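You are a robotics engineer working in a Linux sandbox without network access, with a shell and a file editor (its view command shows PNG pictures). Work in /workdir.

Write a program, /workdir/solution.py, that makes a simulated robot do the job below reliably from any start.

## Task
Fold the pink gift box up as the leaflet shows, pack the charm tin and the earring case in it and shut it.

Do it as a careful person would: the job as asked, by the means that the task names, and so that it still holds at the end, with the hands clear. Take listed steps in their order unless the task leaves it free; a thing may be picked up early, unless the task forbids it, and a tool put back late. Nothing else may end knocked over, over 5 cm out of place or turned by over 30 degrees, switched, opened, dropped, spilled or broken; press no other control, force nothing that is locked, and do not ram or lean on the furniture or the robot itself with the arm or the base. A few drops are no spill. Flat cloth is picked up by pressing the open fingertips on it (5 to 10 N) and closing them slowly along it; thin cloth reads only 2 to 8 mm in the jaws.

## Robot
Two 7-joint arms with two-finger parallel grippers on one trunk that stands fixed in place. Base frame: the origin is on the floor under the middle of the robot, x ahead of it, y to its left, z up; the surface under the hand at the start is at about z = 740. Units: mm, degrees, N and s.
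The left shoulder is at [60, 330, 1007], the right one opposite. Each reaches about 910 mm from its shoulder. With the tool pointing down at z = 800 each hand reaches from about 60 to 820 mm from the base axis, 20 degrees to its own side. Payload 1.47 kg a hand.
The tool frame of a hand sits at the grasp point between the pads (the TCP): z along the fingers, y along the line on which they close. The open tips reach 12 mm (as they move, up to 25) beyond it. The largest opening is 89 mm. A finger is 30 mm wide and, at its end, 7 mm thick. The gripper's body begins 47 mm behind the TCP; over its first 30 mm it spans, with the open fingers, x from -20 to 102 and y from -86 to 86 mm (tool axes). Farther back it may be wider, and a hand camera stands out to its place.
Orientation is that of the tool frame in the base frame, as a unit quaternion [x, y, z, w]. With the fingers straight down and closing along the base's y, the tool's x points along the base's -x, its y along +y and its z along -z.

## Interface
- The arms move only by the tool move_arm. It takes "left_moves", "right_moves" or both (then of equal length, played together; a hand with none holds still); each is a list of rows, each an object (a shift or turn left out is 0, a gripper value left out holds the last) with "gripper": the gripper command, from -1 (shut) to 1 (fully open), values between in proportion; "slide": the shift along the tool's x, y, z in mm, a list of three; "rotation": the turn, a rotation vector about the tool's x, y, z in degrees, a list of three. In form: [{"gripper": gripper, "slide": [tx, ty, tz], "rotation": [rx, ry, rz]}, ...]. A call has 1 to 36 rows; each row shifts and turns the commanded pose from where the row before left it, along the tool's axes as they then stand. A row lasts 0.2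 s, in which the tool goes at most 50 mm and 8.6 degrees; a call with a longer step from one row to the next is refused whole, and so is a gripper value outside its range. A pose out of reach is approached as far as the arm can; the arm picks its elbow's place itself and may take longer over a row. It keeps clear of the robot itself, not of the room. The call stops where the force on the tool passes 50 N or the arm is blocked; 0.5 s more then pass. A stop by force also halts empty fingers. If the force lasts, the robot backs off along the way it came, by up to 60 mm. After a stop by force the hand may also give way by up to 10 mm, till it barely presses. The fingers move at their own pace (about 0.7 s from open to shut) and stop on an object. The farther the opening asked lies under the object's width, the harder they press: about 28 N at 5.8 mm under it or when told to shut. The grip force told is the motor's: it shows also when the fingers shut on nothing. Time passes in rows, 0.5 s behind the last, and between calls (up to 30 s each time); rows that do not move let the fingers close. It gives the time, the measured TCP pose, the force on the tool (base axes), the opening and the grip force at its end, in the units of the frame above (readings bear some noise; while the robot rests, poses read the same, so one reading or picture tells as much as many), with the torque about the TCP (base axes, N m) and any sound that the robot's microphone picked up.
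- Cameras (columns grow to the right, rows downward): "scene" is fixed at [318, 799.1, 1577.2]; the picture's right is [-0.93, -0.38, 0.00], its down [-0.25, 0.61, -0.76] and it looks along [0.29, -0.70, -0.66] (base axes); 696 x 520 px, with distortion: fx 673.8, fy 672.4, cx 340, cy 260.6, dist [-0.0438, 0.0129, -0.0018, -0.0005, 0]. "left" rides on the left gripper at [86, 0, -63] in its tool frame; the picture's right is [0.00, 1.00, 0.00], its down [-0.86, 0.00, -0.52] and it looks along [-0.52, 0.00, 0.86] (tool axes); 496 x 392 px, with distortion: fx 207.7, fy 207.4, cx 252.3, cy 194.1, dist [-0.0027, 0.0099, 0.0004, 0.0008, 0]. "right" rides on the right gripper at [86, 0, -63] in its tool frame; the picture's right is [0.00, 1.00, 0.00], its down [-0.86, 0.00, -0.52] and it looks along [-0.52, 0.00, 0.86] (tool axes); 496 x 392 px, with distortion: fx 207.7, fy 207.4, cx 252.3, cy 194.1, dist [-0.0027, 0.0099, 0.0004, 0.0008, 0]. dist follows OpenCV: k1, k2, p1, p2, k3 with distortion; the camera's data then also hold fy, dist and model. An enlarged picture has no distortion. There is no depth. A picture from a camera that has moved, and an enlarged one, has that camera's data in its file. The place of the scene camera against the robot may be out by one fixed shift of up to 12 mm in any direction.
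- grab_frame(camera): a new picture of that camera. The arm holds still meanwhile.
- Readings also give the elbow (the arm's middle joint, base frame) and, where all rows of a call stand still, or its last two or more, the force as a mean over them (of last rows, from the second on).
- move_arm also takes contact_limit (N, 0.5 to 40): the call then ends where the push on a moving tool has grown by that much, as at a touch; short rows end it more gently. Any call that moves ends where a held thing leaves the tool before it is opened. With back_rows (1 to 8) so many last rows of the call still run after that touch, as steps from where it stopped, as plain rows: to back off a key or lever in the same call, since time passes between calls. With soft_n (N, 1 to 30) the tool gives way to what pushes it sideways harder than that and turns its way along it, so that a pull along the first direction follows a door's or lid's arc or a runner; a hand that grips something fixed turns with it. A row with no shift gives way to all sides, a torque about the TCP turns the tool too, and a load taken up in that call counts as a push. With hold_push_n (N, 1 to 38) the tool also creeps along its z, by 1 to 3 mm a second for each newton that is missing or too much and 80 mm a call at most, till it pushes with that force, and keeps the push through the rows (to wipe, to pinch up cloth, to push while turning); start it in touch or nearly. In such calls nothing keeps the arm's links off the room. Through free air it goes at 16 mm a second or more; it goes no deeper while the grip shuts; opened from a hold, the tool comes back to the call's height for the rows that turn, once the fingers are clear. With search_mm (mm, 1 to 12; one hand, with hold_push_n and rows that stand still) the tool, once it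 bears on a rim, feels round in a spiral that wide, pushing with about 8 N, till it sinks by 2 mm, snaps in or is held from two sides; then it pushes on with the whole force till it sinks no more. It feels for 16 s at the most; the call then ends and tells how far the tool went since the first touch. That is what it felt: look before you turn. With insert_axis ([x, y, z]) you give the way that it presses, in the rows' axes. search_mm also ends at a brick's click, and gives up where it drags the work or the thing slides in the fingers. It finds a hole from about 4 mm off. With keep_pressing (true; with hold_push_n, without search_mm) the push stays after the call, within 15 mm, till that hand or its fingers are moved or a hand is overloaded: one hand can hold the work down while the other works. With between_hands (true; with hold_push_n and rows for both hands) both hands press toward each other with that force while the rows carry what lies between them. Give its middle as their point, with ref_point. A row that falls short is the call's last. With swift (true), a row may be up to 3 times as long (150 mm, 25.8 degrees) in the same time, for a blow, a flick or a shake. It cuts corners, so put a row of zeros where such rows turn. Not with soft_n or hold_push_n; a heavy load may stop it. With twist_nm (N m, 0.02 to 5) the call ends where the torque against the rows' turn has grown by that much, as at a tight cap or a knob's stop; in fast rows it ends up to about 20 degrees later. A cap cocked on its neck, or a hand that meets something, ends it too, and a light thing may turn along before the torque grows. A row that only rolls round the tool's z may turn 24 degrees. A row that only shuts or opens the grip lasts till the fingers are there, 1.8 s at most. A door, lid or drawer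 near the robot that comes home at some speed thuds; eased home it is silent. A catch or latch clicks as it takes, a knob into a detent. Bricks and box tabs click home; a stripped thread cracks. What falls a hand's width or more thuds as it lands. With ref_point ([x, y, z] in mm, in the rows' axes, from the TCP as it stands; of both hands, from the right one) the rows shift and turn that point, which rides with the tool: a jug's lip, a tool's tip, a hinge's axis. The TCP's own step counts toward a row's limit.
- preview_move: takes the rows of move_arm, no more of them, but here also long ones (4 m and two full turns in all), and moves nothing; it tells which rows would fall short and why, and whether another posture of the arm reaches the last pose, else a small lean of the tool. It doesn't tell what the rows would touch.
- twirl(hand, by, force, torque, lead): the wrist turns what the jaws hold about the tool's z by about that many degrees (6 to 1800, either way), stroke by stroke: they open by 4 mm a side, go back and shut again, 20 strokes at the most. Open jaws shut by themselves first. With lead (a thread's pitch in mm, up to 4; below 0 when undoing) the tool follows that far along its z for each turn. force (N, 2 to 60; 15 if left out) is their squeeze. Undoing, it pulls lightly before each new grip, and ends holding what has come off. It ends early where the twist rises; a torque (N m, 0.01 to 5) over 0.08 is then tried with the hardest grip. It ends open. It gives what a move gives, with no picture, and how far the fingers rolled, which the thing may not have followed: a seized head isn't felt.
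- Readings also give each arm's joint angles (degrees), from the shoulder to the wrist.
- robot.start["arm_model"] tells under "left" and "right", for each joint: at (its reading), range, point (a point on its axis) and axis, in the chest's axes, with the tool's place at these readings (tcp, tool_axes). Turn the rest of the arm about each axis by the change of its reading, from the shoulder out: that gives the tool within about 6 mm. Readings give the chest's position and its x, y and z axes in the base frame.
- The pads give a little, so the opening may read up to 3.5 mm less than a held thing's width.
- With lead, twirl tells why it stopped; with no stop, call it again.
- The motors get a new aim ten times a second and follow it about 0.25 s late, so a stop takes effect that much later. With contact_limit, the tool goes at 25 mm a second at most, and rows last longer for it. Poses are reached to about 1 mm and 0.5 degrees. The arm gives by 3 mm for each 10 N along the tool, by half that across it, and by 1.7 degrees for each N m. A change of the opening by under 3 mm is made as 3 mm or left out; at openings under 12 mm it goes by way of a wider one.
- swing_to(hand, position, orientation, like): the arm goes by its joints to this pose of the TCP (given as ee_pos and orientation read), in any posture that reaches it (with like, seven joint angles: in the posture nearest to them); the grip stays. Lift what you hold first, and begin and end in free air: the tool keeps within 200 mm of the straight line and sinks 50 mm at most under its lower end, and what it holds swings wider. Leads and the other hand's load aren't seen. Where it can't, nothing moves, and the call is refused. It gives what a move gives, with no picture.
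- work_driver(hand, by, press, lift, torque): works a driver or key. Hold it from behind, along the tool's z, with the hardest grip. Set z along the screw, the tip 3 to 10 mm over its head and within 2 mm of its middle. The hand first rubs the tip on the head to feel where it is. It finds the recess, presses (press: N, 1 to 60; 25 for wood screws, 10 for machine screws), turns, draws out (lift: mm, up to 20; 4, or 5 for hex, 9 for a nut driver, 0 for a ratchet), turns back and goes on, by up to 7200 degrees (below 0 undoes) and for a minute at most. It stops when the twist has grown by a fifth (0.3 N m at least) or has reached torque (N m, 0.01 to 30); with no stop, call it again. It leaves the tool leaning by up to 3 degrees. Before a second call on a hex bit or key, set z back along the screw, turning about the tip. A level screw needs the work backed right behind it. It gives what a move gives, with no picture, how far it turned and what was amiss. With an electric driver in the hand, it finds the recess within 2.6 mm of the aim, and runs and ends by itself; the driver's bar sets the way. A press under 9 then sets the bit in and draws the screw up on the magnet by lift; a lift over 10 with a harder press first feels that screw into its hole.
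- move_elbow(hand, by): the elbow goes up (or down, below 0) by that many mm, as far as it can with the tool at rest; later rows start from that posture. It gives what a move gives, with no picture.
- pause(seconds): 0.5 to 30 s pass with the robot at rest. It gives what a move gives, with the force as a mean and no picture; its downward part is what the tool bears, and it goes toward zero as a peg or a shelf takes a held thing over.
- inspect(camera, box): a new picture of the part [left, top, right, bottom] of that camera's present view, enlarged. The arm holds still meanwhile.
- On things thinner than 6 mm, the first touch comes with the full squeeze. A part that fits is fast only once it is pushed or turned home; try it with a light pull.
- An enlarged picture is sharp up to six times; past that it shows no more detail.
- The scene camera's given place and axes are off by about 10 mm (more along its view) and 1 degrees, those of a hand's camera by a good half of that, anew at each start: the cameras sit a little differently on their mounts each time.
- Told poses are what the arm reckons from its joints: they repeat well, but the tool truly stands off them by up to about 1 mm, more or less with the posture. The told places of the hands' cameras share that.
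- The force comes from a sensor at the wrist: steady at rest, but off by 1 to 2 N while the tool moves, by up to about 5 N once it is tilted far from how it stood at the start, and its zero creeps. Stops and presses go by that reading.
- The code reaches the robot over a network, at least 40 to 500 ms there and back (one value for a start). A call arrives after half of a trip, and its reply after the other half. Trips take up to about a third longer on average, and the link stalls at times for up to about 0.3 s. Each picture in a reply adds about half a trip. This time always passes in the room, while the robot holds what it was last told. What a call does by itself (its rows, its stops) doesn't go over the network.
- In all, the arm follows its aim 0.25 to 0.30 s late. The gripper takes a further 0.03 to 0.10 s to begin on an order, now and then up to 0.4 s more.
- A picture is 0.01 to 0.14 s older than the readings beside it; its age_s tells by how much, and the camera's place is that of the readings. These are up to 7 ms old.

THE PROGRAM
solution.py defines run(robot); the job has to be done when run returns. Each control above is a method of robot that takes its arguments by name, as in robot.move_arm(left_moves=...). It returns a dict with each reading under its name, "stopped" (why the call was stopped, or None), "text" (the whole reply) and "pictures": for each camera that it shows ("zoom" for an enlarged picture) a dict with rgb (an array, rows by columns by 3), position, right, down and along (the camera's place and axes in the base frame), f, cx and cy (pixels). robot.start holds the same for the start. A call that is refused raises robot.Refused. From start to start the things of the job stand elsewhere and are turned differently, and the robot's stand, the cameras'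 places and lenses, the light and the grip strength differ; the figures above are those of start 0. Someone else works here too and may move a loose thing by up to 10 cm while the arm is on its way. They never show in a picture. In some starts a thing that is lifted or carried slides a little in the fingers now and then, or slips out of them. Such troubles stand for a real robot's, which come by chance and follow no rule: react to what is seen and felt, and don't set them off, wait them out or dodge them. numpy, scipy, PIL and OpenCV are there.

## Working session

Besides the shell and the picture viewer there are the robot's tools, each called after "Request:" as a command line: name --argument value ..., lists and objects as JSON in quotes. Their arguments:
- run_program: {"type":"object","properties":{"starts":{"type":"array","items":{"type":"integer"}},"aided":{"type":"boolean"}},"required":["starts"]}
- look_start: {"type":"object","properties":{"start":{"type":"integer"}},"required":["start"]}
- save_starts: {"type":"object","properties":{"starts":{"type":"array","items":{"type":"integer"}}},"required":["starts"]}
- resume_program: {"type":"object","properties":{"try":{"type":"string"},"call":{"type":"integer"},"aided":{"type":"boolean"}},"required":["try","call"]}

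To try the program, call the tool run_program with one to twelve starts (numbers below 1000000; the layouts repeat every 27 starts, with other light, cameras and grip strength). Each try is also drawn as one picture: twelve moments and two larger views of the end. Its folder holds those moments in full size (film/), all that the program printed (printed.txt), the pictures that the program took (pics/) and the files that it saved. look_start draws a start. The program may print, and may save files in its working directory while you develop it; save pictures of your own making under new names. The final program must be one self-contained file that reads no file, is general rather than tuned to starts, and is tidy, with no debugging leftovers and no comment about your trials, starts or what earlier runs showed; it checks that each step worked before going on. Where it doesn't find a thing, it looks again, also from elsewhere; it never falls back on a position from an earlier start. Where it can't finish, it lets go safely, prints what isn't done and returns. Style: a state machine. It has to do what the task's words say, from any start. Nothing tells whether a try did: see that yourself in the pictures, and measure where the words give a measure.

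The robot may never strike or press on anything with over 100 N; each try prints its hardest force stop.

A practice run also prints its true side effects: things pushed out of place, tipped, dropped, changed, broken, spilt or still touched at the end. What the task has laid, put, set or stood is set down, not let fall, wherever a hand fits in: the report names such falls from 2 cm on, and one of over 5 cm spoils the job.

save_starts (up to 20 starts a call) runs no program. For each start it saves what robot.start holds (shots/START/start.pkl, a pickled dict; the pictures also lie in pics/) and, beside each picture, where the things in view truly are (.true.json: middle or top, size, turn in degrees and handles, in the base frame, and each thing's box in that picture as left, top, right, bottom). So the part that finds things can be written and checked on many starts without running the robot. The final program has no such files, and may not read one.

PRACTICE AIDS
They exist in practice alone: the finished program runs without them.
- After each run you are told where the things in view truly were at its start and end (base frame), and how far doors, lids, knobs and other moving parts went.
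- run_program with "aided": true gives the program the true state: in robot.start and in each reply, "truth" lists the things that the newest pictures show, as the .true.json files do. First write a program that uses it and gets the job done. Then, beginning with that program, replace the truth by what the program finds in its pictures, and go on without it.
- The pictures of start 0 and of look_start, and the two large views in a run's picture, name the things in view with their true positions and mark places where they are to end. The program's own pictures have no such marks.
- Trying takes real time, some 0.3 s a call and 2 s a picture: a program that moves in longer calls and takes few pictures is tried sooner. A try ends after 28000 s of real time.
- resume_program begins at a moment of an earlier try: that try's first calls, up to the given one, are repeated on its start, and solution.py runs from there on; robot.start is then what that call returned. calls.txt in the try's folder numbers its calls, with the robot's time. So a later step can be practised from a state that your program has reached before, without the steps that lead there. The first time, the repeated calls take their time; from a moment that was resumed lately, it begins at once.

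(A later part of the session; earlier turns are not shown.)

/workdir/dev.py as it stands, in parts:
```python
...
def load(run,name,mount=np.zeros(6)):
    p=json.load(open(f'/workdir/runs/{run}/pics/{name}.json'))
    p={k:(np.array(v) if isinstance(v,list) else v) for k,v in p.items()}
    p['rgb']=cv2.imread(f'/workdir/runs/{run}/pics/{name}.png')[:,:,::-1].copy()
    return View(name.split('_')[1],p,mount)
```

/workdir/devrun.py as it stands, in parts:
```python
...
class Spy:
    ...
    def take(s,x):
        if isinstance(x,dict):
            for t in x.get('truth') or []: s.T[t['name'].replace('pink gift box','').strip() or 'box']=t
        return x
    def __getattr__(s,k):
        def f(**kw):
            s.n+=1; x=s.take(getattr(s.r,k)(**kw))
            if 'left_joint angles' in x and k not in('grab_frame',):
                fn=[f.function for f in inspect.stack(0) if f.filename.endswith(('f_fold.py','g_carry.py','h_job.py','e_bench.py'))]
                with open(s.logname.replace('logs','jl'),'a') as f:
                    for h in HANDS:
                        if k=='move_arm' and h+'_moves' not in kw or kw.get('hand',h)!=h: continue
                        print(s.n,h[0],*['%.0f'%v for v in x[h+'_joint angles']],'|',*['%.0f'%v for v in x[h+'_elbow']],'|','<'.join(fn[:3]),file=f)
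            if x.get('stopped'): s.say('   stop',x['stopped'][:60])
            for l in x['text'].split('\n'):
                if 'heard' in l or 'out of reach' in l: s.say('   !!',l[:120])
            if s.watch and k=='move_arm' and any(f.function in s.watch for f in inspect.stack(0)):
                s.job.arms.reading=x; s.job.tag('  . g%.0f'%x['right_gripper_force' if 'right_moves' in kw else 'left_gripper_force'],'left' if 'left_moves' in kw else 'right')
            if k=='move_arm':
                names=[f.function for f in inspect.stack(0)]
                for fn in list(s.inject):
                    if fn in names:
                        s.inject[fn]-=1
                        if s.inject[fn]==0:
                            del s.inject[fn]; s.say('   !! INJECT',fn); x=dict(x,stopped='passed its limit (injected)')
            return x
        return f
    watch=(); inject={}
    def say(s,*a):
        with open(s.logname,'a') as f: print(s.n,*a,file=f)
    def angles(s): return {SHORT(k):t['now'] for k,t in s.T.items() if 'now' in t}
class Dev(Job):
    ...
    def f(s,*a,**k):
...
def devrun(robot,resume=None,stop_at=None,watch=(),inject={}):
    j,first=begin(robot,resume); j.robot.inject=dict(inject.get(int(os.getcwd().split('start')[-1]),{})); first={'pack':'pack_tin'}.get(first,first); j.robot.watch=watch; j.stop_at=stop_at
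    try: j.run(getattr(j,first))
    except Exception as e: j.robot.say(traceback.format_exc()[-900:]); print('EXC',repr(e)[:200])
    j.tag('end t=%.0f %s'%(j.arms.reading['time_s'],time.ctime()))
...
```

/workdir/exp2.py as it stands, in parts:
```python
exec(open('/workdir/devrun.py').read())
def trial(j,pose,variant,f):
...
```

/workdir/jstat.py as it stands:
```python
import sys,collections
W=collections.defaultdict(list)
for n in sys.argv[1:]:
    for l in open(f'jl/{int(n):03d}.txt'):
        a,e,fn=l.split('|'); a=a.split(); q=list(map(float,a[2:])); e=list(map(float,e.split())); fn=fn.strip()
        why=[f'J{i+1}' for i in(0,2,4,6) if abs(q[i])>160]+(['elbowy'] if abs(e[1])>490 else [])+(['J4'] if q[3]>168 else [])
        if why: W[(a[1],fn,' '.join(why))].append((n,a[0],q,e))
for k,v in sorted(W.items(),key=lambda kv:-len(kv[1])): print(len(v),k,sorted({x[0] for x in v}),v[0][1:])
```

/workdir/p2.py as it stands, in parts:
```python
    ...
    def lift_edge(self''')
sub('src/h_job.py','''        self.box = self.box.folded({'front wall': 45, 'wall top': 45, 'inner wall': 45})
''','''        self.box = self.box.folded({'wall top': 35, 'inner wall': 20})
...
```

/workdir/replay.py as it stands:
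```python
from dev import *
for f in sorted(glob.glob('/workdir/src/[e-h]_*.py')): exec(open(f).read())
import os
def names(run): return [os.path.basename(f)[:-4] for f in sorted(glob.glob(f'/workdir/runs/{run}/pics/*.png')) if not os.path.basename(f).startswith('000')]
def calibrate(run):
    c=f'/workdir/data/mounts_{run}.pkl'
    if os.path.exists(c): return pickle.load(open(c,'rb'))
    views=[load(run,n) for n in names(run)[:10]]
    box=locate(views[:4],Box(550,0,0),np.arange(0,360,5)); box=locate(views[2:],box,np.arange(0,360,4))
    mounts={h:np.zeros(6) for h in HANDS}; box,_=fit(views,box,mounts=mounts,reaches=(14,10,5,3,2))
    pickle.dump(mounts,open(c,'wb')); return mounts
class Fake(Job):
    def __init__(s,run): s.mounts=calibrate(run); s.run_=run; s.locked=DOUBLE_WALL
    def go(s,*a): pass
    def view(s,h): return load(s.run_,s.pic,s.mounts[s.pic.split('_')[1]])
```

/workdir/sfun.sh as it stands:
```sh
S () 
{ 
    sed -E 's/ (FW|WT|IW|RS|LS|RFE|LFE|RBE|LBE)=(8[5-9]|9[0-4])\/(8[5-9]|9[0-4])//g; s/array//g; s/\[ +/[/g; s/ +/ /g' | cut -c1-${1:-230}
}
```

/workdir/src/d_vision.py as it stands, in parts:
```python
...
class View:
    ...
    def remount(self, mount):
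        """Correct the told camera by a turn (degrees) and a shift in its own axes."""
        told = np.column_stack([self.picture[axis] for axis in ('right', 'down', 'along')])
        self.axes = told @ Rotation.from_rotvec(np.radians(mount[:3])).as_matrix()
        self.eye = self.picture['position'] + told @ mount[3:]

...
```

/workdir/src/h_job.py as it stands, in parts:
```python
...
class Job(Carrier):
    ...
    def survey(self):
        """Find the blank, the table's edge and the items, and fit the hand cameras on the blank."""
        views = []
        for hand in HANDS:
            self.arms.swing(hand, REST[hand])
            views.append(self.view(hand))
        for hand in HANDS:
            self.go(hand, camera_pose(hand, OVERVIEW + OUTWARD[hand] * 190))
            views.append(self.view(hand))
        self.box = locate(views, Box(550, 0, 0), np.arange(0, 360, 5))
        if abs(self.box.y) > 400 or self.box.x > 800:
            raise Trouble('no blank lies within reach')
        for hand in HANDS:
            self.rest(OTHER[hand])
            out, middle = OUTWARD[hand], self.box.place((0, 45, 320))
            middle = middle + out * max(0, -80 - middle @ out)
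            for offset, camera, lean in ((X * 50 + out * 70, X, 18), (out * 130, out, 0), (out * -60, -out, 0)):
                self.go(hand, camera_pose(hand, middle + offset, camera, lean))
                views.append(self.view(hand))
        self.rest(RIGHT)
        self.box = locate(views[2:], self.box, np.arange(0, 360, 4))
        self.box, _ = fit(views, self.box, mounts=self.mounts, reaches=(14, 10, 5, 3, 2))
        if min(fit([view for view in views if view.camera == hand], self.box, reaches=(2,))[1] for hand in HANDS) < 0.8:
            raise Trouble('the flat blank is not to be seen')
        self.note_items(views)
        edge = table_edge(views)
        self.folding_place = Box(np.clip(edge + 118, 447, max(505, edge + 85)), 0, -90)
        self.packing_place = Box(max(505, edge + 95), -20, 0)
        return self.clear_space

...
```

```bash
cd /workdir; cat > t19.py <<'E'
from replay import *
run='064_start112'; N=names(run)
for drop,reaches in ((None,(14,14,10,10,7,5,5,3,3,2)),(6,(14,10,5,3,2)),(5,(14,10,5,3,2))):
    views=[load(run,n) for n in N[:10]]; use=[v for i,v in enumerate(views) if i!=drop]
    mounts={h:np.zeros(6) for h in HANDS}; box,_=fit(use,Box(584,-60,-125),mounts=mounts,reaches=reaches)
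    for v in views: v.remount(mounts[v.camera])
    print(drop,np.array([box.x,box.y,box.yaw]),mounts['left'],np.array([fit([v],box,reaches=(2,))[1] for v in views]),[round(fit([v for v in use if v.camera==h],box,reaches=(2,))[1],2) for h in HANDS])
    print('   ',[np.array([b.x-box.x,b.y-box.y]) for b in (fit([v],box)[0] for v in views if v.camera==LEFT)])
for i in (4,5,6): print({k:v for k,v in views[i].picture.items() if k in('position','along','down')})
E
python t19.py; awk '$1>=11&&$1<=19' jl/056.txt | cut -c1-70
```

```text
None [ 584.36  -59.01 -126.24] [-0.42 -0.43 -0.63  0.39  1.21 -9.64] [0.93 1.   0.99 0.99 0.98 0.75 0.98 0.98 0.99 1.  ] [np.float64(0.78), np.float64(0.99)]
    [array([-0.83, -0.53]), array([-0.06, -0.01]), array([0.51, 0.04]), array([ 0.11, -0.1 ]), array([1.14, 3.32])]
6 [ 584.35  -59.14 -126.21] [-0.48 -0.39 -0.64  0.16  1.04 -9.71] [0.93 1.   0.99 0.98 0.98 0.76 0.99 0.99 0.99 1.  ] [np.float64(0.91), np.float64(0.99)]
    [array([-0.68, -0.4 ]), array([-0.13,  0.04]), array([0.41, 0.07]), array([ 0.14, -0.23]), array([0.95, 3.64])]
5 [ 584.5   -58.76 -126.4 ] [ -1.02  -0.74  -0.32   3.36  -5.75 -11.39] [0.97 1.   1.   0.99 0.87 0.76 0.98 0.98 0.99 1.  ] [np.float64(0.9), np.float64(0.99)]
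    [array([-0.48, -1.39]), array([ 1.33, -1.08]), array([ 2.76, -0.42]), array([3.07, 4.09]), array([-0.37,  0.46])]
{'position': array([ 674.8,  -10.3, 1061.1]), 'down': array([-0.97,  0.  ,  0.23]), 'along': array([-0.23, -0.01, -0.97])}
{'position': array([ 592.3,   66.2, 1061.6]), 'down': array([-0.19, -0.76,  0.62]), 'along': array([ 0.26, -0.65, -0.71])}
{'position': array([ 589.8, -111.5, 1061.8]), 'down': array([-0.11,  0.95,  0.28]), 'along': array([ 0.25,  0.3 , -0.92])}
11 l 19 25 20 89 -23 55 47 | 214 259 1251 | go<survey<run
13 l 27 20 8 90 -7 49 128 | 191 255 1264 | go<survey<run
15 l 1 28 40 91 -22 47 -44 | 232 293 1247 | go<survey<run
17 l 1 28 40 91 -22 47 -44 | 232 293 1247 | rest<survey<run
18 l -8 -20 0 125 -0 75 -7 | 8 323 1300 | rest<survey<run
19 r 5 10 16 110 -12 45 27 | 157 -308 1287 | go<survey<run
```

```bash
cd /workdir; python - <<'E'
def sub(f,a,b):
    s=open(f).read(); assert s.count(a)==1,(f,a,s.count(a)); open(f,'w').write(s.replace(a,b))
sub('src/h_job.py',"for hand in HANDS) < 0.8:","for hand in HANDS) < 0.7:")
sub('devrun.py',"""            s.n+=1; x=s.take(getattr(s.r,k)(**kw))
""","""            if k=='move_arm' and s.cut:
                for fn in list(s.inject):
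                    if s.inject[fn]==1 and any(f.function==fn for f in inspect.stack(0)): kw={a:(b[:s.cut] if a.endswith('_moves') else b) for a,b in kw.items()}
            s.n+=1; x=s.take(getattr(s.r,k)(**kw))
""")
sub('devrun.py',"    watch=(); inject={}\n","    watch=(); inject={}; cut=0\n")
sub('devrun.py',"j.robot.watch=watch;","j.robot.cut=j.robot.inject.pop('cut',0); j.robot.watch=watch;")
E
cat > solution.py <<'E'
exec(open('/workdir/devrun.py').read())
INJ={15:{'crease_front_wall':3,'cut':7},16:{'crease_front_wall':3,'cut':13},4:{'crease_front_wall':3,'cut':21},13:{'tuck_flap':2,'cut':3},19:{'tuck_flap':4}}
def run(robot): devrun(robot,inject=INJ,watch=['press_lid_flush'])
E
```

```text
(no output)
```

Request:
run_program --starts '[15,16,4,13,19,232]' --aided true

```text
start 15: the program ran to its end; ended at 472 s after 200 calls; force stops 0; side effects: none; picture: runs/069_start15/film.png
truly, at the start (base frame, mm): pink gift box middle [503.0, 45.0, 741.0], turned -117.0 degrees; charm tin middle [514.0, 266.0, 748.0], turned -28.0 degrees; pink gift box inside top [505.0, 45.0, 743.0], turned -117.0 degrees; earring case middle [449.0, -184.0, 748.0], turned -95.0 degrees; pink gift box right side middle [455.0, -50.0, 741.0], turned to -0.0 degrees (shut 90.0, open 0.0); pink gift box right back ear middle [537.0, -91.0, 741.0], turned to 0.0 degrees (shut 90.0, open 0.0); pink gift box right front ear middle [373.0, -8.0, 741.0], turned to -0.0 degrees (shut 90.0, open 0.0); pink gift box left front ear middle [469.0, 183.0, 741.0], turned to -0.0 degrees (shut 90.0, open 0.0); pink gift box inner wall middle [370.0, 113.0, 741.0], turned to -0.0 degrees (shut 90.0, open 0.0); pink gift box wall top middle [395.0, 100.0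, 741.0], turned to -0.0 degrees (shut 90.0, open 0.0); pink gift box right lid wing middle [623.0, -122.0, 741.0], turned to 0.0 degrees (shut 90.0, open 0.0); pink gift box front wall middle [421.0, 87.0, 741.0], turned to -0.0 degrees (shut 90.0, open 0.0); pink gift box back wall middle [586.0, 4.0, 741.0], turned to -0.0 degrees (shut 90.0, open 0.0); pink gift box left side middle [552.0, 141.0, 741.0], turned to -0.0 degrees (shut 90.0, open 0.0); pink gift box lid middle [663.0, -35.0, 741.0], turned to -0.0 degrees (shut 90.0, open 0.0); pink gift box left back ear middle [634.0, 100.0, 741.0], turned to 0.0 degrees (shut 90.0, open 0.0)
truly, at the end (base frame, mm): pink gift box middle [451.0, 2.0, 741.0], turned -90.0 degrees; charm tin middle [552.0, 381.0, 748.0], turned -28.0 degrees; pink gift box inside top [453.0, 2.0, 743.0], turned -90.0 degrees; earring case middle [505.0, -335.0, 748.0], turned -95.0 degrees; pink gift box left side middle [451.0, 92.0, 766.0], turned to 71.4 degrees (shut 90.0, open 0.0); pink gift box right side middle [451.0, -87.0, 766.0], turned to 72.4 degrees (shut 90.0, open 0.0); pink gift box left front ear middle [383.0, 65.0, 775.0], turned to 79.0 degrees (shut 90.0, open 0.0); pink gift box right front ear middle [383.0, -59.0, 775.0], turned to 79.7 degrees (shut 90.0, open 0.0); pink gift box left back ear middle [514.0, 65.0, 775.0], turned to 90.2 degrees (shut 90.0, open 0.0); pink gift box right back ear middle [514.0, -60.0, 774.0], turned to 90.6 degrees (shut 90.0, open 0.0)
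truly, parts that move: pink gift box right side turns from 90 (shut) to 0 (open) degrees: -0 at the start, -0 to 135.5 on the way, 72.4 at the end; pink gift box right back ear turns from 90 (shut) to 0 (open) degrees: 0 at the start, -2.2 to 172 on the way, 90.6 at the end; pink gift box right front ear turns from 90 (shut) to 0 (open) degrees: -0 at the start, -2.2 to 153.4 on the way, 79.7 at the end; pink gift box left front ear turns from 90 (shut) to 0 (open) degrees: -0 at the start, -0.3 to 151.7 on the way, 79 at the end; pink gift box inner wall turns from 90 (shut) to 0 (open) degrees: -0 at the start, -0 to 7.3 on the way, 0 at the end; pink gift box wall top turns from 90 (shut) to 0 (open) degrees: -0 at the start, -0.1 to 7.8 on the way, -0.1 at the end; pink gift box right lid wing turns from 90 (shut) to 0 (open) degrees: 0 at the start, 0 to 0 on the way, 0 at the end; pink gift box front wall turns from 90 (shut) to 0 (open) degrees: -0 at the start, -0 to 5.1 on the way, 0 at the end
log 070
Trouble in locking the front wall: the arm was stopped: passed its limit (injected)
Trouble in locking the front wall: the finger has not got under the front end
Trouble in locking the front wall: the finger has not got under the front end
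Trouble in locking the front wall: the finger has not got under the front end
Not done: locking the front wall; folding the lid's wings; turning the box; folding the flap; raising the back wall; packing the charm tin; packing the earring case; shutting the lid

start 16: the program ran to its end; ended at 851 s after 354 calls; force stops 0; side effects: none; picture: runs/069_start16/film.png
truly, at the start (base frame, mm): pink gift box middle [497.0, 69.0, 741.0], turned 81.0 degrees; charm tin middle [507.0, 309.0, 748.0], turned 31.0 degrees; pink gift box inside top [495.0, 70.0, 743.0], turned 81.0 degrees; earring case middle [503.0, -259.0, 748.0], turned -161.0 degrees; pink gift box right back ear middle [424.0, 190.0, 741.0], turned to 0.0 degrees (shut 90.0, open 0.0); pink gift box right side middle [514.0, 175.0, 741.0], turned to -0.0 degrees (shut 90.0, open 0.0); pink gift box right lid wing middle [333.0, 193.0, 741.0], turned to 0.0 degrees (shut 90.0, open 0.0); pink gift box back wall middle [406.0, 84.0, 741.0], turned to -0.0 degrees (shut 90.0, open 0.0); pink gift box right front ear middle [605.0, 160.0, 741.0], turned to -0.0 degrees (shut 90.0, open 0.0); pink gift box lid middle [320.0, 98.0, 741.0], turned to -0.0 degrees (shut 90.0, open 0.0); pink gift box left side middle [480.0, -37.0, 741.0], turned to -0.0 degrees (shut 90.0, open 0.0); pink gift box front wall middle [588.0, 54.0, 741.0], turned to -0.0 degrees (shut 90.0, open 0.0); pink gift box left back ear middle [389.0, -22.0, 741.0], turned to 0.0 degrees (shut 90.0, open 0.0); pink gift box wall top middle [617.0, 50.0, 741.0], turned to 0.0 degrees (shut 90.0, open 0.0); pink gift box left front ear middle [571.0, -51.0, 741.0], turned to -0.0 degrees (shut 90.0,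 open 0.0); pink gift box lid flap middle [239.0, 111.0, 741.0], turned to -0.0 degrees (shut 90.0, open 0.0)
truly, at the end (base frame, mm): pink gift box inside top [505.0, -26.0, 743.0], turned 0.0 degrees; pink gift box wall top middle [505.0, -91.0, 793.0], turned to 89.7 degrees (shut 90.0, open 0.0); pink gift box front wall middle [505.0, -94.0, 767.0], turned to 89.4 degrees (shut 90.0, open 0.0); pink gift box inner wall middle [505.0, -87.0, 767.0], turned to 89.5 degrees (shut 90.0, open 0.0); pink gift box lid flap middle [505.0, -83.0, 769.0], turned to 86.1 degrees (shut 90.0, open 0.0); pink gift box back wall middle [505.0, 40.0, 767.0], turned to 87.6 degrees (shut 90.0, open 0.0); pink gift box lid middle [505.0, -20.0, 791.0], turned to 93.6 degrees (shut 90.0, open 0.0); pink gift box left side middle [423.0, -28.0, 767.0], turned to 89.4 degrees (shut 90.0, open 0.0); pink gift box left lid wing middle [428.0, -23.0, 772.0], turned to 90.0 degrees (shut 90.0, open 0.0)
truly, parts that move: pink gift box right back ear turns from 90 (shut) to 0 (open) degrees: 0 at the start, -3.1 to 172 on the way, 89.5 at the end; pink gift box right side turns from 90 (shut) to 0 (open) degrees: -0 at the start, -0.1 to 136.1 on the way, 89.4 at the end; pink gift box right lid wing turns from 90 (shut) to 0 (open) degrees: 0 at the start, 0 to 172 on the way, 90.4 at the end; pink gift box back wall turns from 90 (shut) to 0 (open) degrees: -0 at the start, -0.6 to 90.5 on the way, 87.6 at the end; pink gift box right front ear turns from 90 (shut) to 0 (open) degrees: -0 at the start, -3.1 to 153 on the way, 89.6 at the end; pink gift box lid turns from 90 (shut) to 0 (open) degrees: -0 at the start, -0.2 to 93.6 on the way, 93.6 at the end; pink gift box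 left side turns from 90 (shut) to 0 (open) degrees: -0 at the start, -0 to 135.4 on the way, 89.4 at the end; pink gift box front wall turns from 90 (shut) to 0 (open) degrees: -0 at the start, -0 to 90.5 on the way, 89.4 at the end
log 072
Trouble in locking the front wall: the arm was stopped: passed its limit (injected)

start 4: the program ran to its end; ended at 825 s after 349 calls; force stops 0; side effects: none; picture: runs/069_start4/film.png
truly, at the start (base frame, mm): pink gift box middle [585.0, -58.0, 741.0], turned -126.0 degrees; charm tin middle [488.0, 204.0, 748.0], turned 125.0 degrees; pink gift box inside top [586.0, -59.0, 743.0], turned -126.0 degrees; earring case middle [591.0, -318.0, 748.0], turned -138.0 degrees; pink gift box right back ear middle [596.0, -199.0, 741.0], turned to 0.0 degrees (shut 90.0, open 0.0); pink gift box right side middle [522.0, -145.0, 741.0], turned to -0.0 degrees (shut 90.0, open 0.0); pink gift box right lid wing middle [675.0, -243.0, 741.0], turned to 0.0 degrees (shut 90.0, open 0.0); pink gift box back wall middle [660.0, -113.0, 741.0], turned to -0.0 degrees (shut 90.0, open 0.0); pink gift box right front ear middle [447.0, -90.0, 741.0], turned to -0.0 degrees (shut 90.0, open 0.0); pink gift box lid middle [730.0, -164.0, 741.0], turned to -0.0 degrees (shut 90.0, open 0.0); pink gift box inner wall middle [464.0, 30.0, 741.0], turned to -0.0 degrees (shut 90.0, open 0.0); pink gift box wall top middle [487.0, 14.0, 741.0], turned to -0.0 degrees (shut 90.0, open 0.0); pink gift box left front ear middle [574.0, 83.0, 741.0], turned to -0.0 degrees (shut 90.0, open 0.0); pink gift box lid flap middle [796.0, -213.0, 741.0], turned to 0.0 degrees (shut 90.0, open 0.0); pink gift box front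 wall middle [511.0, -4.0, 741.0], turned to -0.0 degrees (shut 90.0, open 0.0); pink gift box left back ear middle [722.0, -26.0, 741.0], turned to 0.0 degrees (shut 90.0, open 0.0)
truly, at the end (base frame, mm): pink gift box inside top [504.0, -25.0, 743.0], turned 0.0 degrees; pink gift box wall top middle [504.0, -91.0, 793.0], turned to 90.2 degrees (shut 90.0, open 0.0); pink gift box front wall middle [504.0, -94.0, 767.0], turned to 89.4 degrees (shut 90.0, open 0.0); pink gift box inner wall middle [504.0, -87.0, 767.0], turned to 89.0 degrees (shut 90.0, open 0.0); pink gift box lid flap middle [504.0, -82.0, 771.0], turned to 87.0 degrees (shut 90.0, open 0.0); pink gift box back wall middle [504.0, 41.0, 767.0], turned to 87.5 degrees (shut 90.0, open 0.0); pink gift box lid middle [504.0, -20.0, 792.0], turned to 92.7 degrees (shut 90.0, open 0.0); pink gift box left lid wing middle [427.0, -23.0, 773.0], turned to 90.7 degrees (shut 90.0, open 0.0); pink gift box left side middle [422.0, -27.0, 767.0], turned to 89.3 degrees (shut 90.0, open 0.0)
truly, parts that move: pink gift box right back ear turns from 90 (shut) to 0 (open) degrees: 0 at the start, -2.7 to 172 on the way, 89.5 at the end; pink gift box right side turns from 90 (shut) to 0 (open) degrees: -0 at the start, -0 to 135.9 on the way, 89.3 at the end; pink gift box right lid wing turns from 90 (shut) to 0 (open) degrees: 0 at the start, 0 to 172 on the way, 89.9 at the end; pink gift box back wall turns from 90 (shut) to 0 (open) degrees: -0 at the start, -0.6 to 90.5 on the way, 87.5 at the end; pink gift box right front ear turns from 90 (shut) to 0 (open) degrees: -0 at the start, -2.7 to 153.4 on the way, 89.6 at the end; pink gift box lid turns from 90 (shut) to 0 (open) degrees: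 -0 at the start, -0.1 to 92.7 on the way, 92.7 at the end; pink gift box inner wall turns from 90 (shut) to 0 (open) degrees: -0 at the start, -0 to 109.7 on the way, 89 at the end; pink gift box wall top turns from 90 (shut) to 0 (open) degrees: -0 at the start, -0 to 93.9 on the way, 90.2 at the end
log 073
Trouble in locking the front wall: the arm was stopped: passed its limit (injected)
Trouble in packing the earring case: the earring case is not in the fingers

start 13: the program ran to its end; ended at 751 s after 310 calls; force stops 0; side effects: none; picture: runs/069_start13/film.png
truly, at the start (base frame, mm): pink gift box middle [460.0, -52.0, 741.0], turned -76.0 degrees; charm tin middle [513.0, 204.0, 748.0], turned -74.0 degrees; pink gift box inside top [461.0, -51.0, 743.0], turned -76.0 degrees; earring case middle [527.0, -331.0, 748.0], turned 77.0 degrees; pink gift box right back ear middle [574.0, -134.0, 741.0], turned to 0.0 degrees (shut 90.0, open 0.0); pink gift box right side middle [485.0, -156.0, 741.0], turned to -0.0 degrees (shut 90.0, open 0.0); pink gift box right lid wing middle [659.0, -103.0, 741.0], turned to 0.0 degrees (shut 90.0, open 0.0); pink gift box left side middle [435.0, 52.0, 741.0], turned to -0.0 degrees (shut 90.0, open 0.0); pink gift box left front ear middle [345.0, 31.0, 741.0], turned to -0.0 degrees (shut 90.0, open 0.0); pink gift box right front ear middle [395.0, -178.0, 741.0], turned to -0.0 degrees (shut 90.0, open 0.0); pink gift box left back ear middle [524.0, 74.0, 741.0], turned to 0.0 degrees (shut 90.0, open 0.0); pink gift box back wall middle [549.0, -30.0, 741.0], turned to -0.0 degrees (shut 90.0, open 0.0); pink gift box front wall middle [370.0, -73.0, 741.0], turned to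 -0.0 degrees (shut 90.0, open 0.0); pink gift box lid middle [634.0, -10.0, 741.0], turned to -0.0 degrees (shut 90.0, open 0.0); pink gift box wall top middle [342.0, -80.0, 741.0], turned to -0.0 degrees (shut 90.0, open 0.0); pink gift box inner wall middle [314.0, -87.0, 741.0], turned to -0.0 degrees (shut 90.0, open 0.0)
truly, at the end (base frame, mm): pink gift box inside top [506.0, -29.0, 743.0], turned 0.0 degrees; pink gift box wall top middle [506.0, -94.0, 793.0], turned to 89.7 degrees (shut 90.0, open 0.0); pink gift box front wall middle [506.0, -98.0, 767.0], turned to 89.4 degrees (shut 90.0, open 0.0); pink gift box inner wall middle [506.0, -91.0, 767.0], turned to 89.5 degrees (shut 90.0, open 0.0); pink gift box lid flap middle [506.0, -86.0, 770.0], turned to 86.9 degrees (shut 90.0, open 0.0); pink gift box lid middle [506.0, -24.0, 792.0], turned to 92.8 degrees (shut 90.0, open 0.0); pink gift box left lid wing middle [429.0, -27.0, 773.0], turned to 90.0 degrees (shut 90.0, open 0.0); pink gift box left side middle [424.0, -31.0, 767.0], turned to 89.3 degrees (shut 90.0, open 0.0); pink gift box back wall middle [506.0, 37.0, 767.0], turned to 87.9 degrees (shut 90.0, open 0.0)
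truly, parts that move: pink gift box right back ear turns from 90 (shut) to 0 (open) degrees: 0 at the start, -1.9 to 172 on the way, 89.5 at the end; pink gift box right side turns from 90 (shut) to 0 (open) degrees: -0 at the start, -0 to 135.3 on the way, 89.3 at the end; pink gift box right lid wing turns from 90 (shut) to 0 (open) degrees: 0 at the start, 0 to 172 on the way, 90.3 at the end; pink gift box left side turns from 90 (shut) to 0 (open) degrees: -0 at the start, -0.1 to 135.6 on the way, 89.3 at the end; pink gift box left front ear turns from 90 (shut) to 0 (open) degrees: -0 at the start, -2.3 to 151.5 on the way, 89.6 at the end; pink gift box right front ear turns from 90 (shut) to 0 (open) degrees: -0 at the start, -1.9 to 153.5 on the way, 89.6 at the end; pink gift box left back ear turns from 90 (shut) to 0 (open) degrees: 0 at the start, -2.2 to 171.1 on the way, 89.5 at the end; pink gift box back wall turns from 90 (shut) to 0 (open) degrees: -0 at the start, -0.4 to 90.5 on the way, 87.9 at the end
log 074
Trouble in shutting the lid: the arm was stopped: passed its limit (injected)

start 19: the program ran to its end; ended at 988 s after 381 calls; force stops 0; side effects: none; picture: runs/069_start19/film.png
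truly, at the start (base frame, mm): pink gift box middle [508.0, -231.0, 741.0], turned 101.0 degrees; charm tin middle [513.0, 83.0, 748.0], turned 98.0 degrees; pink gift box inside top [506.0, -232.0, 743.0], turned 101.0 degrees; earring case middle [510.0, -455.0, 748.0], turned 105.0 degrees; pink gift box left back ear middle [439.0, -354.0, 741.0], turned to 0.0 degrees (shut 90.0, open 0.0); pink gift box left side middle [529.0, -337.0, 741.0], turned to -0.0 degrees (shut 90.0, open 0.0); pink gift box left lid wing middle [348.0, -361.0, 741.0], turned to 0.0 degrees (shut 90.0, open 0.0); pink gift box right back ear middle [397.0, -144.0, 741.0], turned to 0.0 degrees (shut 90.0, open 0.0); pink gift box right side middle [487.0, -126.0, 741.0], turned to -0.0 degrees (shut 90.0, open 0.0); pink gift box left front ear middle [620.0, -318.0, 741.0], turned to -0.0 degrees (shut 90.0, open 0.0); pink gift box right lid wing middle [310.0, -173.0, 741.0], turned to 0.0 degrees (shut 90.0, open 0.0); pink gift box back wall middle [417.0, -250.0, 741.0], turned to -0.0 degrees (shut 90.0, open 0.0); pink gift box right front ear middle [578.0, -108.0, 741.0], turned to -0.0 degrees (shut 90.0, open 0.0); pink gift box lid middle [332.0, -267.0, 741.0], turned to -0.0 degrees (shut 90.0, open 0.0); pink gift box front wall middle [598.0, -213.0, 741.0], turned to -0.0 degrees (shut 90.0, open 0.0); pink gift box lid flap middle [251.0, -283.0, 741.0], turned to -0.0 degrees (shut 90.0, open 0.0)
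truly, at the end (base frame, mm): pink gift box inside top [504.0, -23.0, 743.0], turned 0.0 degrees; pink gift box wall top middle [504.0, -88.0, 793.0], turned to 89.7 degrees (shut 90.0, open 0.0); pink gift box left front ear middle [452.0, -88.0, 767.0], turned to 89.6 degrees (shut 90.0, open 0.0); pink gift box front wall middle [504.0, -91.0, 767.0], turned to 89.4 degrees (shut 90.0, open 0.0); pink gift box inner wall middle [504.0, -84.0, 767.0], turned to 89.5 degrees (shut 90.0, open 0.0); pink gift box lid flap middle [504.0, -80.0, 771.0], turned to 87.0 degrees (shut 90.0, open 0.0); pink gift box back wall middle [504.0, 43.0, 767.0], turned to 87.5 degrees (shut 90.0, open 0.0); pink gift box lid middle [504.0, -17.0, 792.0], turned to 92.7 degrees (shut 90.0, open 0.0); pink gift box left lid wing middle [427.0, -20.0, 773.0], turned to 90.6 degrees (shut 90.0, open 0.0); pink gift box left side middle [422.0, -24.0, 767.0], turned to 89.3 degrees (shut 90.0, open 0.0)
truly, parts that move: pink gift box left back ear turns from 90 (shut) to 0 (open) degrees: 0 at the start, -2.4 to 172 on the way, 89.5 at the end; pink gift box left side turns from 90 (shut) to 0 (open) degrees: -0 at the start, -0 to 135.6 on the way, 89.3 at the end; pink gift box left lid wing turns from 90 (shut) to 0 (open) degrees: 0 at the start, 0 to 172 on the way, 90.6 at the end; pink gift box right back ear turns from 90 (shut) to 0 (open) degrees: 0 at the start, -2.9 to 172 on the way, 89.5 at the end; pink gift box right side turns from 90 (shut) to 0 (open) degrees: -0 at the start, -0.1 to 135.9 on the way, 89.3 at the end; pink gift box left front ear turns from 90 (shut) to 0 (open) degrees: -0 at the start, -2.4 to 152.2 on the way, 89.6 at the end; pink gift box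 right lid wing turns from 90 (shut) to 0 (open) degrees: 0 at the start, 0 to 172 on the way, 90.3 at the end; pink gift box back wall turns from 90 (shut) to 0 (open) degrees: -0 at the start, -0.7 to 90.5 on the way, 87.5 at the end
log 071
Trouble in packing the earring case: the earring case is not in the fingers
Trouble in shutting the lid: the arm was stopped: passed its limit (injected)

start 232: the program ran to its end; ended at 765 s after 340 calls; force stops 0; side effects: none; picture: runs/069_start232/film.png
truly, at the start (base frame, mm): pink gift box middle [497.0, 69.0, 741.0], turned 81.0 degrees; charm tin middle [507.0, 309.0, 748.0], turned 31.0 degrees; pink gift box inside top [495.0, 70.0, 743.0], turned 81.0 degrees; earring case middle [503.0, -259.0, 748.0], turned -161.0 degrees; pink gift box right back ear middle [424.0, 190.0, 741.0], turned to 0.0 degrees (shut 90.0, open 0.0); pink gift box right lid wing middle [332.0, 193.0, 741.0], turned to 0.0 degrees (shut 90.0, open 0.0); pink gift box left side middle [480.0, -36.0, 741.0], turned to -0.0 degrees (shut 90.0, open 0.0); pink gift box right side middle [514.0, 175.0, 741.0], turned to -0.0 degrees (shut 90.0, open 0.0); pink gift box left back ear middle [389.0, -21.0, 741.0], turned to 0.0 degrees (shut 90.0, open 0.0); pink gift box back wall middle [406.0, 84.0, 741.0], turned to -0.0 degrees (shut 90.0, open 0.0); pink gift box lid middle [320.0, 98.0, 741.0], turned to -0.0 degrees (shut 90.0, open 0.0); pink gift box left front ear middle [571.0, -51.0, 741.0], turned to -0.0 degrees (shut 90.0, open 0.0); pink gift box lid flap middle [239.0, 111.0, 741.0], turned to -0.0 degrees (shut 90.0, open 0.0); pink gift box left lid wing middle [302.0, 4.0, 741.0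], turned to 0.0 degrees (shut 90.0, open 0.0); pink gift box right front ear middle [605.0, 160.0, 741.0], turned to -0.0 degrees (shut 90.0, open 0.0); pink gift box front wall middle [588.0, 55.0, 741.0], turned to -0.0 degrees (shut 90.0, open 0.0)
truly, at the end (base frame, mm): pink gift box inside top [504.0, -24.0, 743.0], turned 0.0 degrees; pink gift box wall top middle [505.0, -90.0, 792.0], turned to 91.7 degrees (shut 90.0, open 0.0); pink gift box front wall middle [505.0, -93.0, 767.0], turned to 89.5 degrees (shut 90.0, open 0.0); pink gift box inner wall middle [505.0, -86.0, 767.0], turned to 87.5 degrees (shut 90.0, open 0.0); pink gift box lid flap middle [505.0, -81.0, 770.0], turned to 86.4 degrees (shut 90.0, open 0.0); pink gift box back wall middle [504.0, 42.0, 767.0], turned to 87.6 degrees (shut 90.0, open 0.0); pink gift box lid middle [504.0, -19.0, 792.0], turned to 93.3 degrees (shut 90.0, open 0.0); pink gift box left side middle [423.0, -27.0, 767.0], turned to 90.9 degrees (shut 90.0, open 0.0); pink gift box left lid wing middle [427.0, -22.0, 773.0], turned to 90.0 degrees (shut 90.0, open 0.0)
truly, parts that move: pink gift box right back ear turns from 90 (shut) to 0 (open) degrees: 0 at the start, -1.7 to 171.1 on the way, 89.5 at the end; pink gift box right lid wing turns from 90 (shut) to 0 (open) degrees: 0 at the start, 0 to 172 on the way, 90 at the end; pink gift box left side turns from 90 (shut) to 0 (open) degrees: -0 at the start, -0.1 to 135 on the way, 90.9 at the end; pink gift box right side turns from 90 (shut) to 0 (open) degrees: -0 at the start, -0.1 to 135.2 on the way, 90.9 at the end; pink gift box left back ear turns from 90 (shut) to 0 (open) degrees: 0 at the start, -1.4 to 172 on the way, 89.5 at the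 end; pink gift box back wall turns from 90 (shut) to 0 (open) degrees: -0 at the start, -0.7 to 90.5 on the way, 87.6 at the end; pink gift box lid turns from 90 (shut) to 0 (open) degrees: -0 at the start, -0.1 to 93.3 on the way, 93.3 at the end; pink gift box left front ear turns from 90 (shut) to 0 (open) degrees: -0 at the start, -1.4 to 152.3 on the way, 89.6 at the end
log 075
```

```bash
cd /workdir; ./sm 70 71 72 73 74 75 | cut -c1-200; . ./sfun.sh; grep -h '^[0-9]* press_lid_flush' logs/07[0-5].txt | S 200; grep -h '^[0-9]* crease_front_wall r' logs/07[0-5].txt | grep -o 'true.*' | S 100; python jstat.py 70 71 72 73 74 75 | cut -c1-200
```

```text
--- 70 0 /workdir/runs/069_start15 Sun Dec 27 20:24:33 2026
144 !! INJECT crease_front_wall
144 crease_front_wall TROUBLE the arm was stopped: passed its limit (injected) | -90.0 err[0. -4.2] -1.1 FW=5/0 WT=8/0 IW=7/0 RS=72/73 RFE=80/79 LS=72/72 LFE=79/79
144 roll_front_wall TROUBLE the arm was stopped: passed its limit (injected) | -90.0 err[0. -4.2] -1.1 FW=5/0 WT=8/0 IW=7/0 RS=72/73 RFE=80/79 LS=72/72 LFE=79/79
161 crease_front_wall TROUBLE the finger has not got under the front end | -90.0 err[-0.2 0.8] 0.1 RS=72/73 RFE=80/80 LS=72/73 LFE=79/78
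161 roll_front_wall TROUBLE the finger has not got under the front end | -90.0 err[-0.2 0.8] 0.1 RS=72/73 RFE=80/80 LS=72/73 LFE=79/78
177 crease_front_wall TROUBLE the finger has not got under the front end | -90.0 err[-0.3 0.1] 0.1 RS=72/72 RFE=80/80 LS=72/72 LFE=79/79
177 roll_front_wall TROUBLE the finger has not got under the front end | -90.0 err[-0.3 0.1] 0.1 RS=72/72 RFE=80/80 LS=72/72 LFE=79/79
194 crease_front_wall TROUBLE the finger has not got under the front end | -90.0 err[0. 0.6] 0.0 RS=72/72 RFE=80/80 LS=71/72 LFE=79/78
194 roll_front_wall TROUBLE the finger has not got under the front end | -90.0 err[0. 0.6] 0.0 RS=72/72 RFE=80/80 LS=71/72 LFE=79/78
200 end t=472 Sun Dec 27 20:37:19 2026 | -90.0 err[-1. 0.6] 0.0 RS=72/72 RFE=80/80 LS=71/72 LFE=79/78
--- 71 0 /workdir/runs/069_start19 Sun Dec 27 20:24:33 2026
198 !! heard: click, click
308 pack_case TROUBLE the earring case is not in the fingers | 0.0 err[-0.7 -0.3] 0.5 BW=33/29 LID=3/7 F=63/62 RW=92/92 RBE=92/90 LW=92/90
347 !! INJECT tuck_flap
347 tuck_flap TROUBLE the arm was stopped: passed its limit (injected) | 0.0 err[-1.3 -0.1] 0.4 BW=90/32 LID=76/5 F=98/61 RW=92/93 RBE=92/89 LW=92/92 LBE=91/92
347 shut_lid TROUBLE the arm was stopped: passed its limit (injected) | 0.0 err[-1.3 -0.1] 0.4 BW=90/32 LID=76/5 F=98/61 RW=92/93 RBE=92/89 LW=92/92 LBE=91/92
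381 end t=988 Sun Dec 27 20:53:57 2026 | 0.0 err[-3.1 -1. ] 0.3 BW=88/88 LID=93/92 F=87/87 RW=90/97 RBE=90/85 LS=89/95 LW=91/96 LBE=90/92
--- 72 0 /workdir/runs/069_start16 Sun Dec 27 20:24:36 2026
166 !! INJECT crease_front_wall
166 crease_front_wall TROUBLE the arm was stopped: passed its limit (injected) | -88.0 err[-0.7 -0.3] 0.3 FW=51/0 WT=8/0 IW=7/0 RS=73/73 RFE=80/78 LS=72/72 LFE=81/81
166 roll_front_wall TROUBLE the arm was stopped: passed its limit (injected) | -88.0 err[-0.7 -0.3] 0.3 FW=51/0 WT=8/0 IW=7/0 RS=73/73 RFE=80/78 LS=72/72 LFE=81/81
205 !! heard: click, click
354 end t=851 Sun Dec 27 20:50:17 2026 | 0.0 err[-3.7 -0.6] 0.3 BW=88/87 LID=94/93 F=86/87 RS=89/87 RW=90/92 LS=89/94 LW=90/95 LBE=90/86
--- 73 0 /workdir/runs/069_start4 Sun Dec 27 20:24:36 2026
148 !! INJECT crease_front_wall
148 crease_front_wall TROUBLE the arm was stopped: passed its limit (injected) | -91.0 err[-0.3 -0.7] -0.3 FW=88/0 WT=6/0 IW=6/0 RS=71/72 RFE=89/79 LS=70/72 LFE=89/79
148 roll_front_wall TROUBLE the arm was stopped: passed its limit (injected) | -91.0 err[-0.3 -0.7] -0.3 FW=88/0 WT=6/0 IW=6/0 RS=71/72 RFE=89/79 LS=70/72 LFE=89/79
186 !! heard: click, click
298 take TROUBLE the earring case is not in the fingers | 0.0 err[-0.7 -0.7] -0.1 BW=32/30 LID=3/7 F=63/60 RW=90/91 LW=91/88
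298 pack_case TROUBLE the earring case is not in the fingers | 0.0 err[-0.7 -0.7] -0.1 BW=32/30 LID=3/7 F=63/60 RW=90/91 LW=91/88
349 end t=825 Sun Dec 27 20:48:37 2026 | 0.0 err[-4.1 -0.2] -0.1 BW=88/88 LID=93/92 F=87/87 RS=89/88 RW=90/91 RBE=90/84 LS=89/94 LW=91/93 LBE=90/86
--- 74 0 /workdir/runs/069_start13 Sun Dec 27 20:25:07 2026
143 !! heard: click, click
277 !! INJECT tuck_flap
277 tuck_flap TROUBLE the arm was stopped: passed its limit (injected) | 0.0 err[0.7 0.1] -0.1 BW=90/34 LID=64/1 F=83/67 RW=91/90 LW=90/87
277 shut_lid TROUBLE the arm was stopped: passed its limit (injected) | 0.0 err[0.7 0.1] -0.1 BW=90/34 LID=64/1 F=83/67 RW=91/90 LW=90/87
310 end t=751 Sun Dec 27 20:45:47 2026 | 0.0 err[-1.8 -0.8] 0.1 BW=88/88 LID=93/92 F=87/87 RS=89/88 RW=90/90 RBE=90/84 LS=89/94 LW=90/91 LBE=90/85
--- 75 0 /workdir/runs/069_start232 Sun Dec 27 20:25:07 2026
194 !! heard: click, click
340 end t=764 Sun Dec 27 20:46:35 2026 | 0.0 err[2.6 1. ] 0.4 WT=92/90 BW=88/86 LID=93/89 F=86/87 RS=91/94 RW=90/90 RBE=90/85 LW=90/90
377 press_lid_flush l[0.4 -35.1 53.2] F[-0.5 0.6 1.6] oF[-0.3 0. -0.1] w0.0 | true [504.0, -24.0, 741.0] 0.0 err[-2.6 -1. ] 0.2 BW=88/88 LID=93/90 F=87/87 RW=90/97 LW=91/94
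350 press_lid_flush l[-0.1 -35.8 51.9] F[-0.3 -0.5 1. ] oF[-1.5 -0.4 0.1] w0.0 | true [505.0, -27.0, 741.0] 0.0 err[-3. -0.4] 0.3 BW=88/88 LID=93/92 F=86/87 RW=90/92 LW=90/93
345 press_lid_flush l[-0.5 -35.1 52.7] F[0.1 -0.1 1.1] oF[-0.2 0.1 0.3] w0.0 | true [504.0, -27.0, 741.0] 0.0 err[-3.5 0.1] 0.1 BW=88/87 LID=93/90 F=87/87 RW=90/91 RBE=89/84 LW=91/91
306 press_lid_flush l[-0.3 -35.7 52.8] F[-0.2 0.3 1.4] oF[-0.3 -0. -0.2] w0.0 | true [506.0, -31.0, 741.0] 0.0 err[-1.5 -0.6] 0.1 BW=88/88 LID=93/91 F=87/87 RW=90/90 RBE=89/84 LW=90/89
336 press_lid_flush l[0.1 -36.2 52.2] F[0.2 -0.3 0.6] oF[0. 0.2 0.3] w0.0 | true [504.0, -26.0, 741.0] 0.0 err[2.6 0.6] 0.4 BW=88/85 LID=93/89 F=86/87 RW=90/90 LW=90/90
true [450.0, 3.0, 741.0] -92.0 err[-0.3 -0.2] -0.1 FW=43/0 RS=73/74 RFE=82/80 LS=72/74 LFE=80/79
true [450.0, -2.0, 741.0] -87.0 err[-0.5 0.1] -0.3 FW=43/20 RS=71/73 RFE=80/80 LS=71/72 LFE=81/81
true [493.0, 3.0, 741.0] -91.0 err[1. -0.8] 0.0 FW=45/42 RS=70/71 RFE=80/79 LS=69/70 LFE=80/80
true [449.0, 0.0, 741.0] -89.0 err[0. -0.6] 0.1 FW=42/0 RS=71/72 RFE=80/79 LS=70/73 LFE=79/78
true [453.0, -6.0, 741.0] -86.0 err[-2.4 -1.3] -0.5 FW=42/0 RS=69/72 RFE=78/79 LS=70/72 LFE=79/79
2 ('r', 'press<hold<hold_flat', 'J1') ['72'] ('118', [163.0, -28.0, -132.0, 132.0, -17.0, 24.0, 128.0], [235.0, -344.0, 1248.0])
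```

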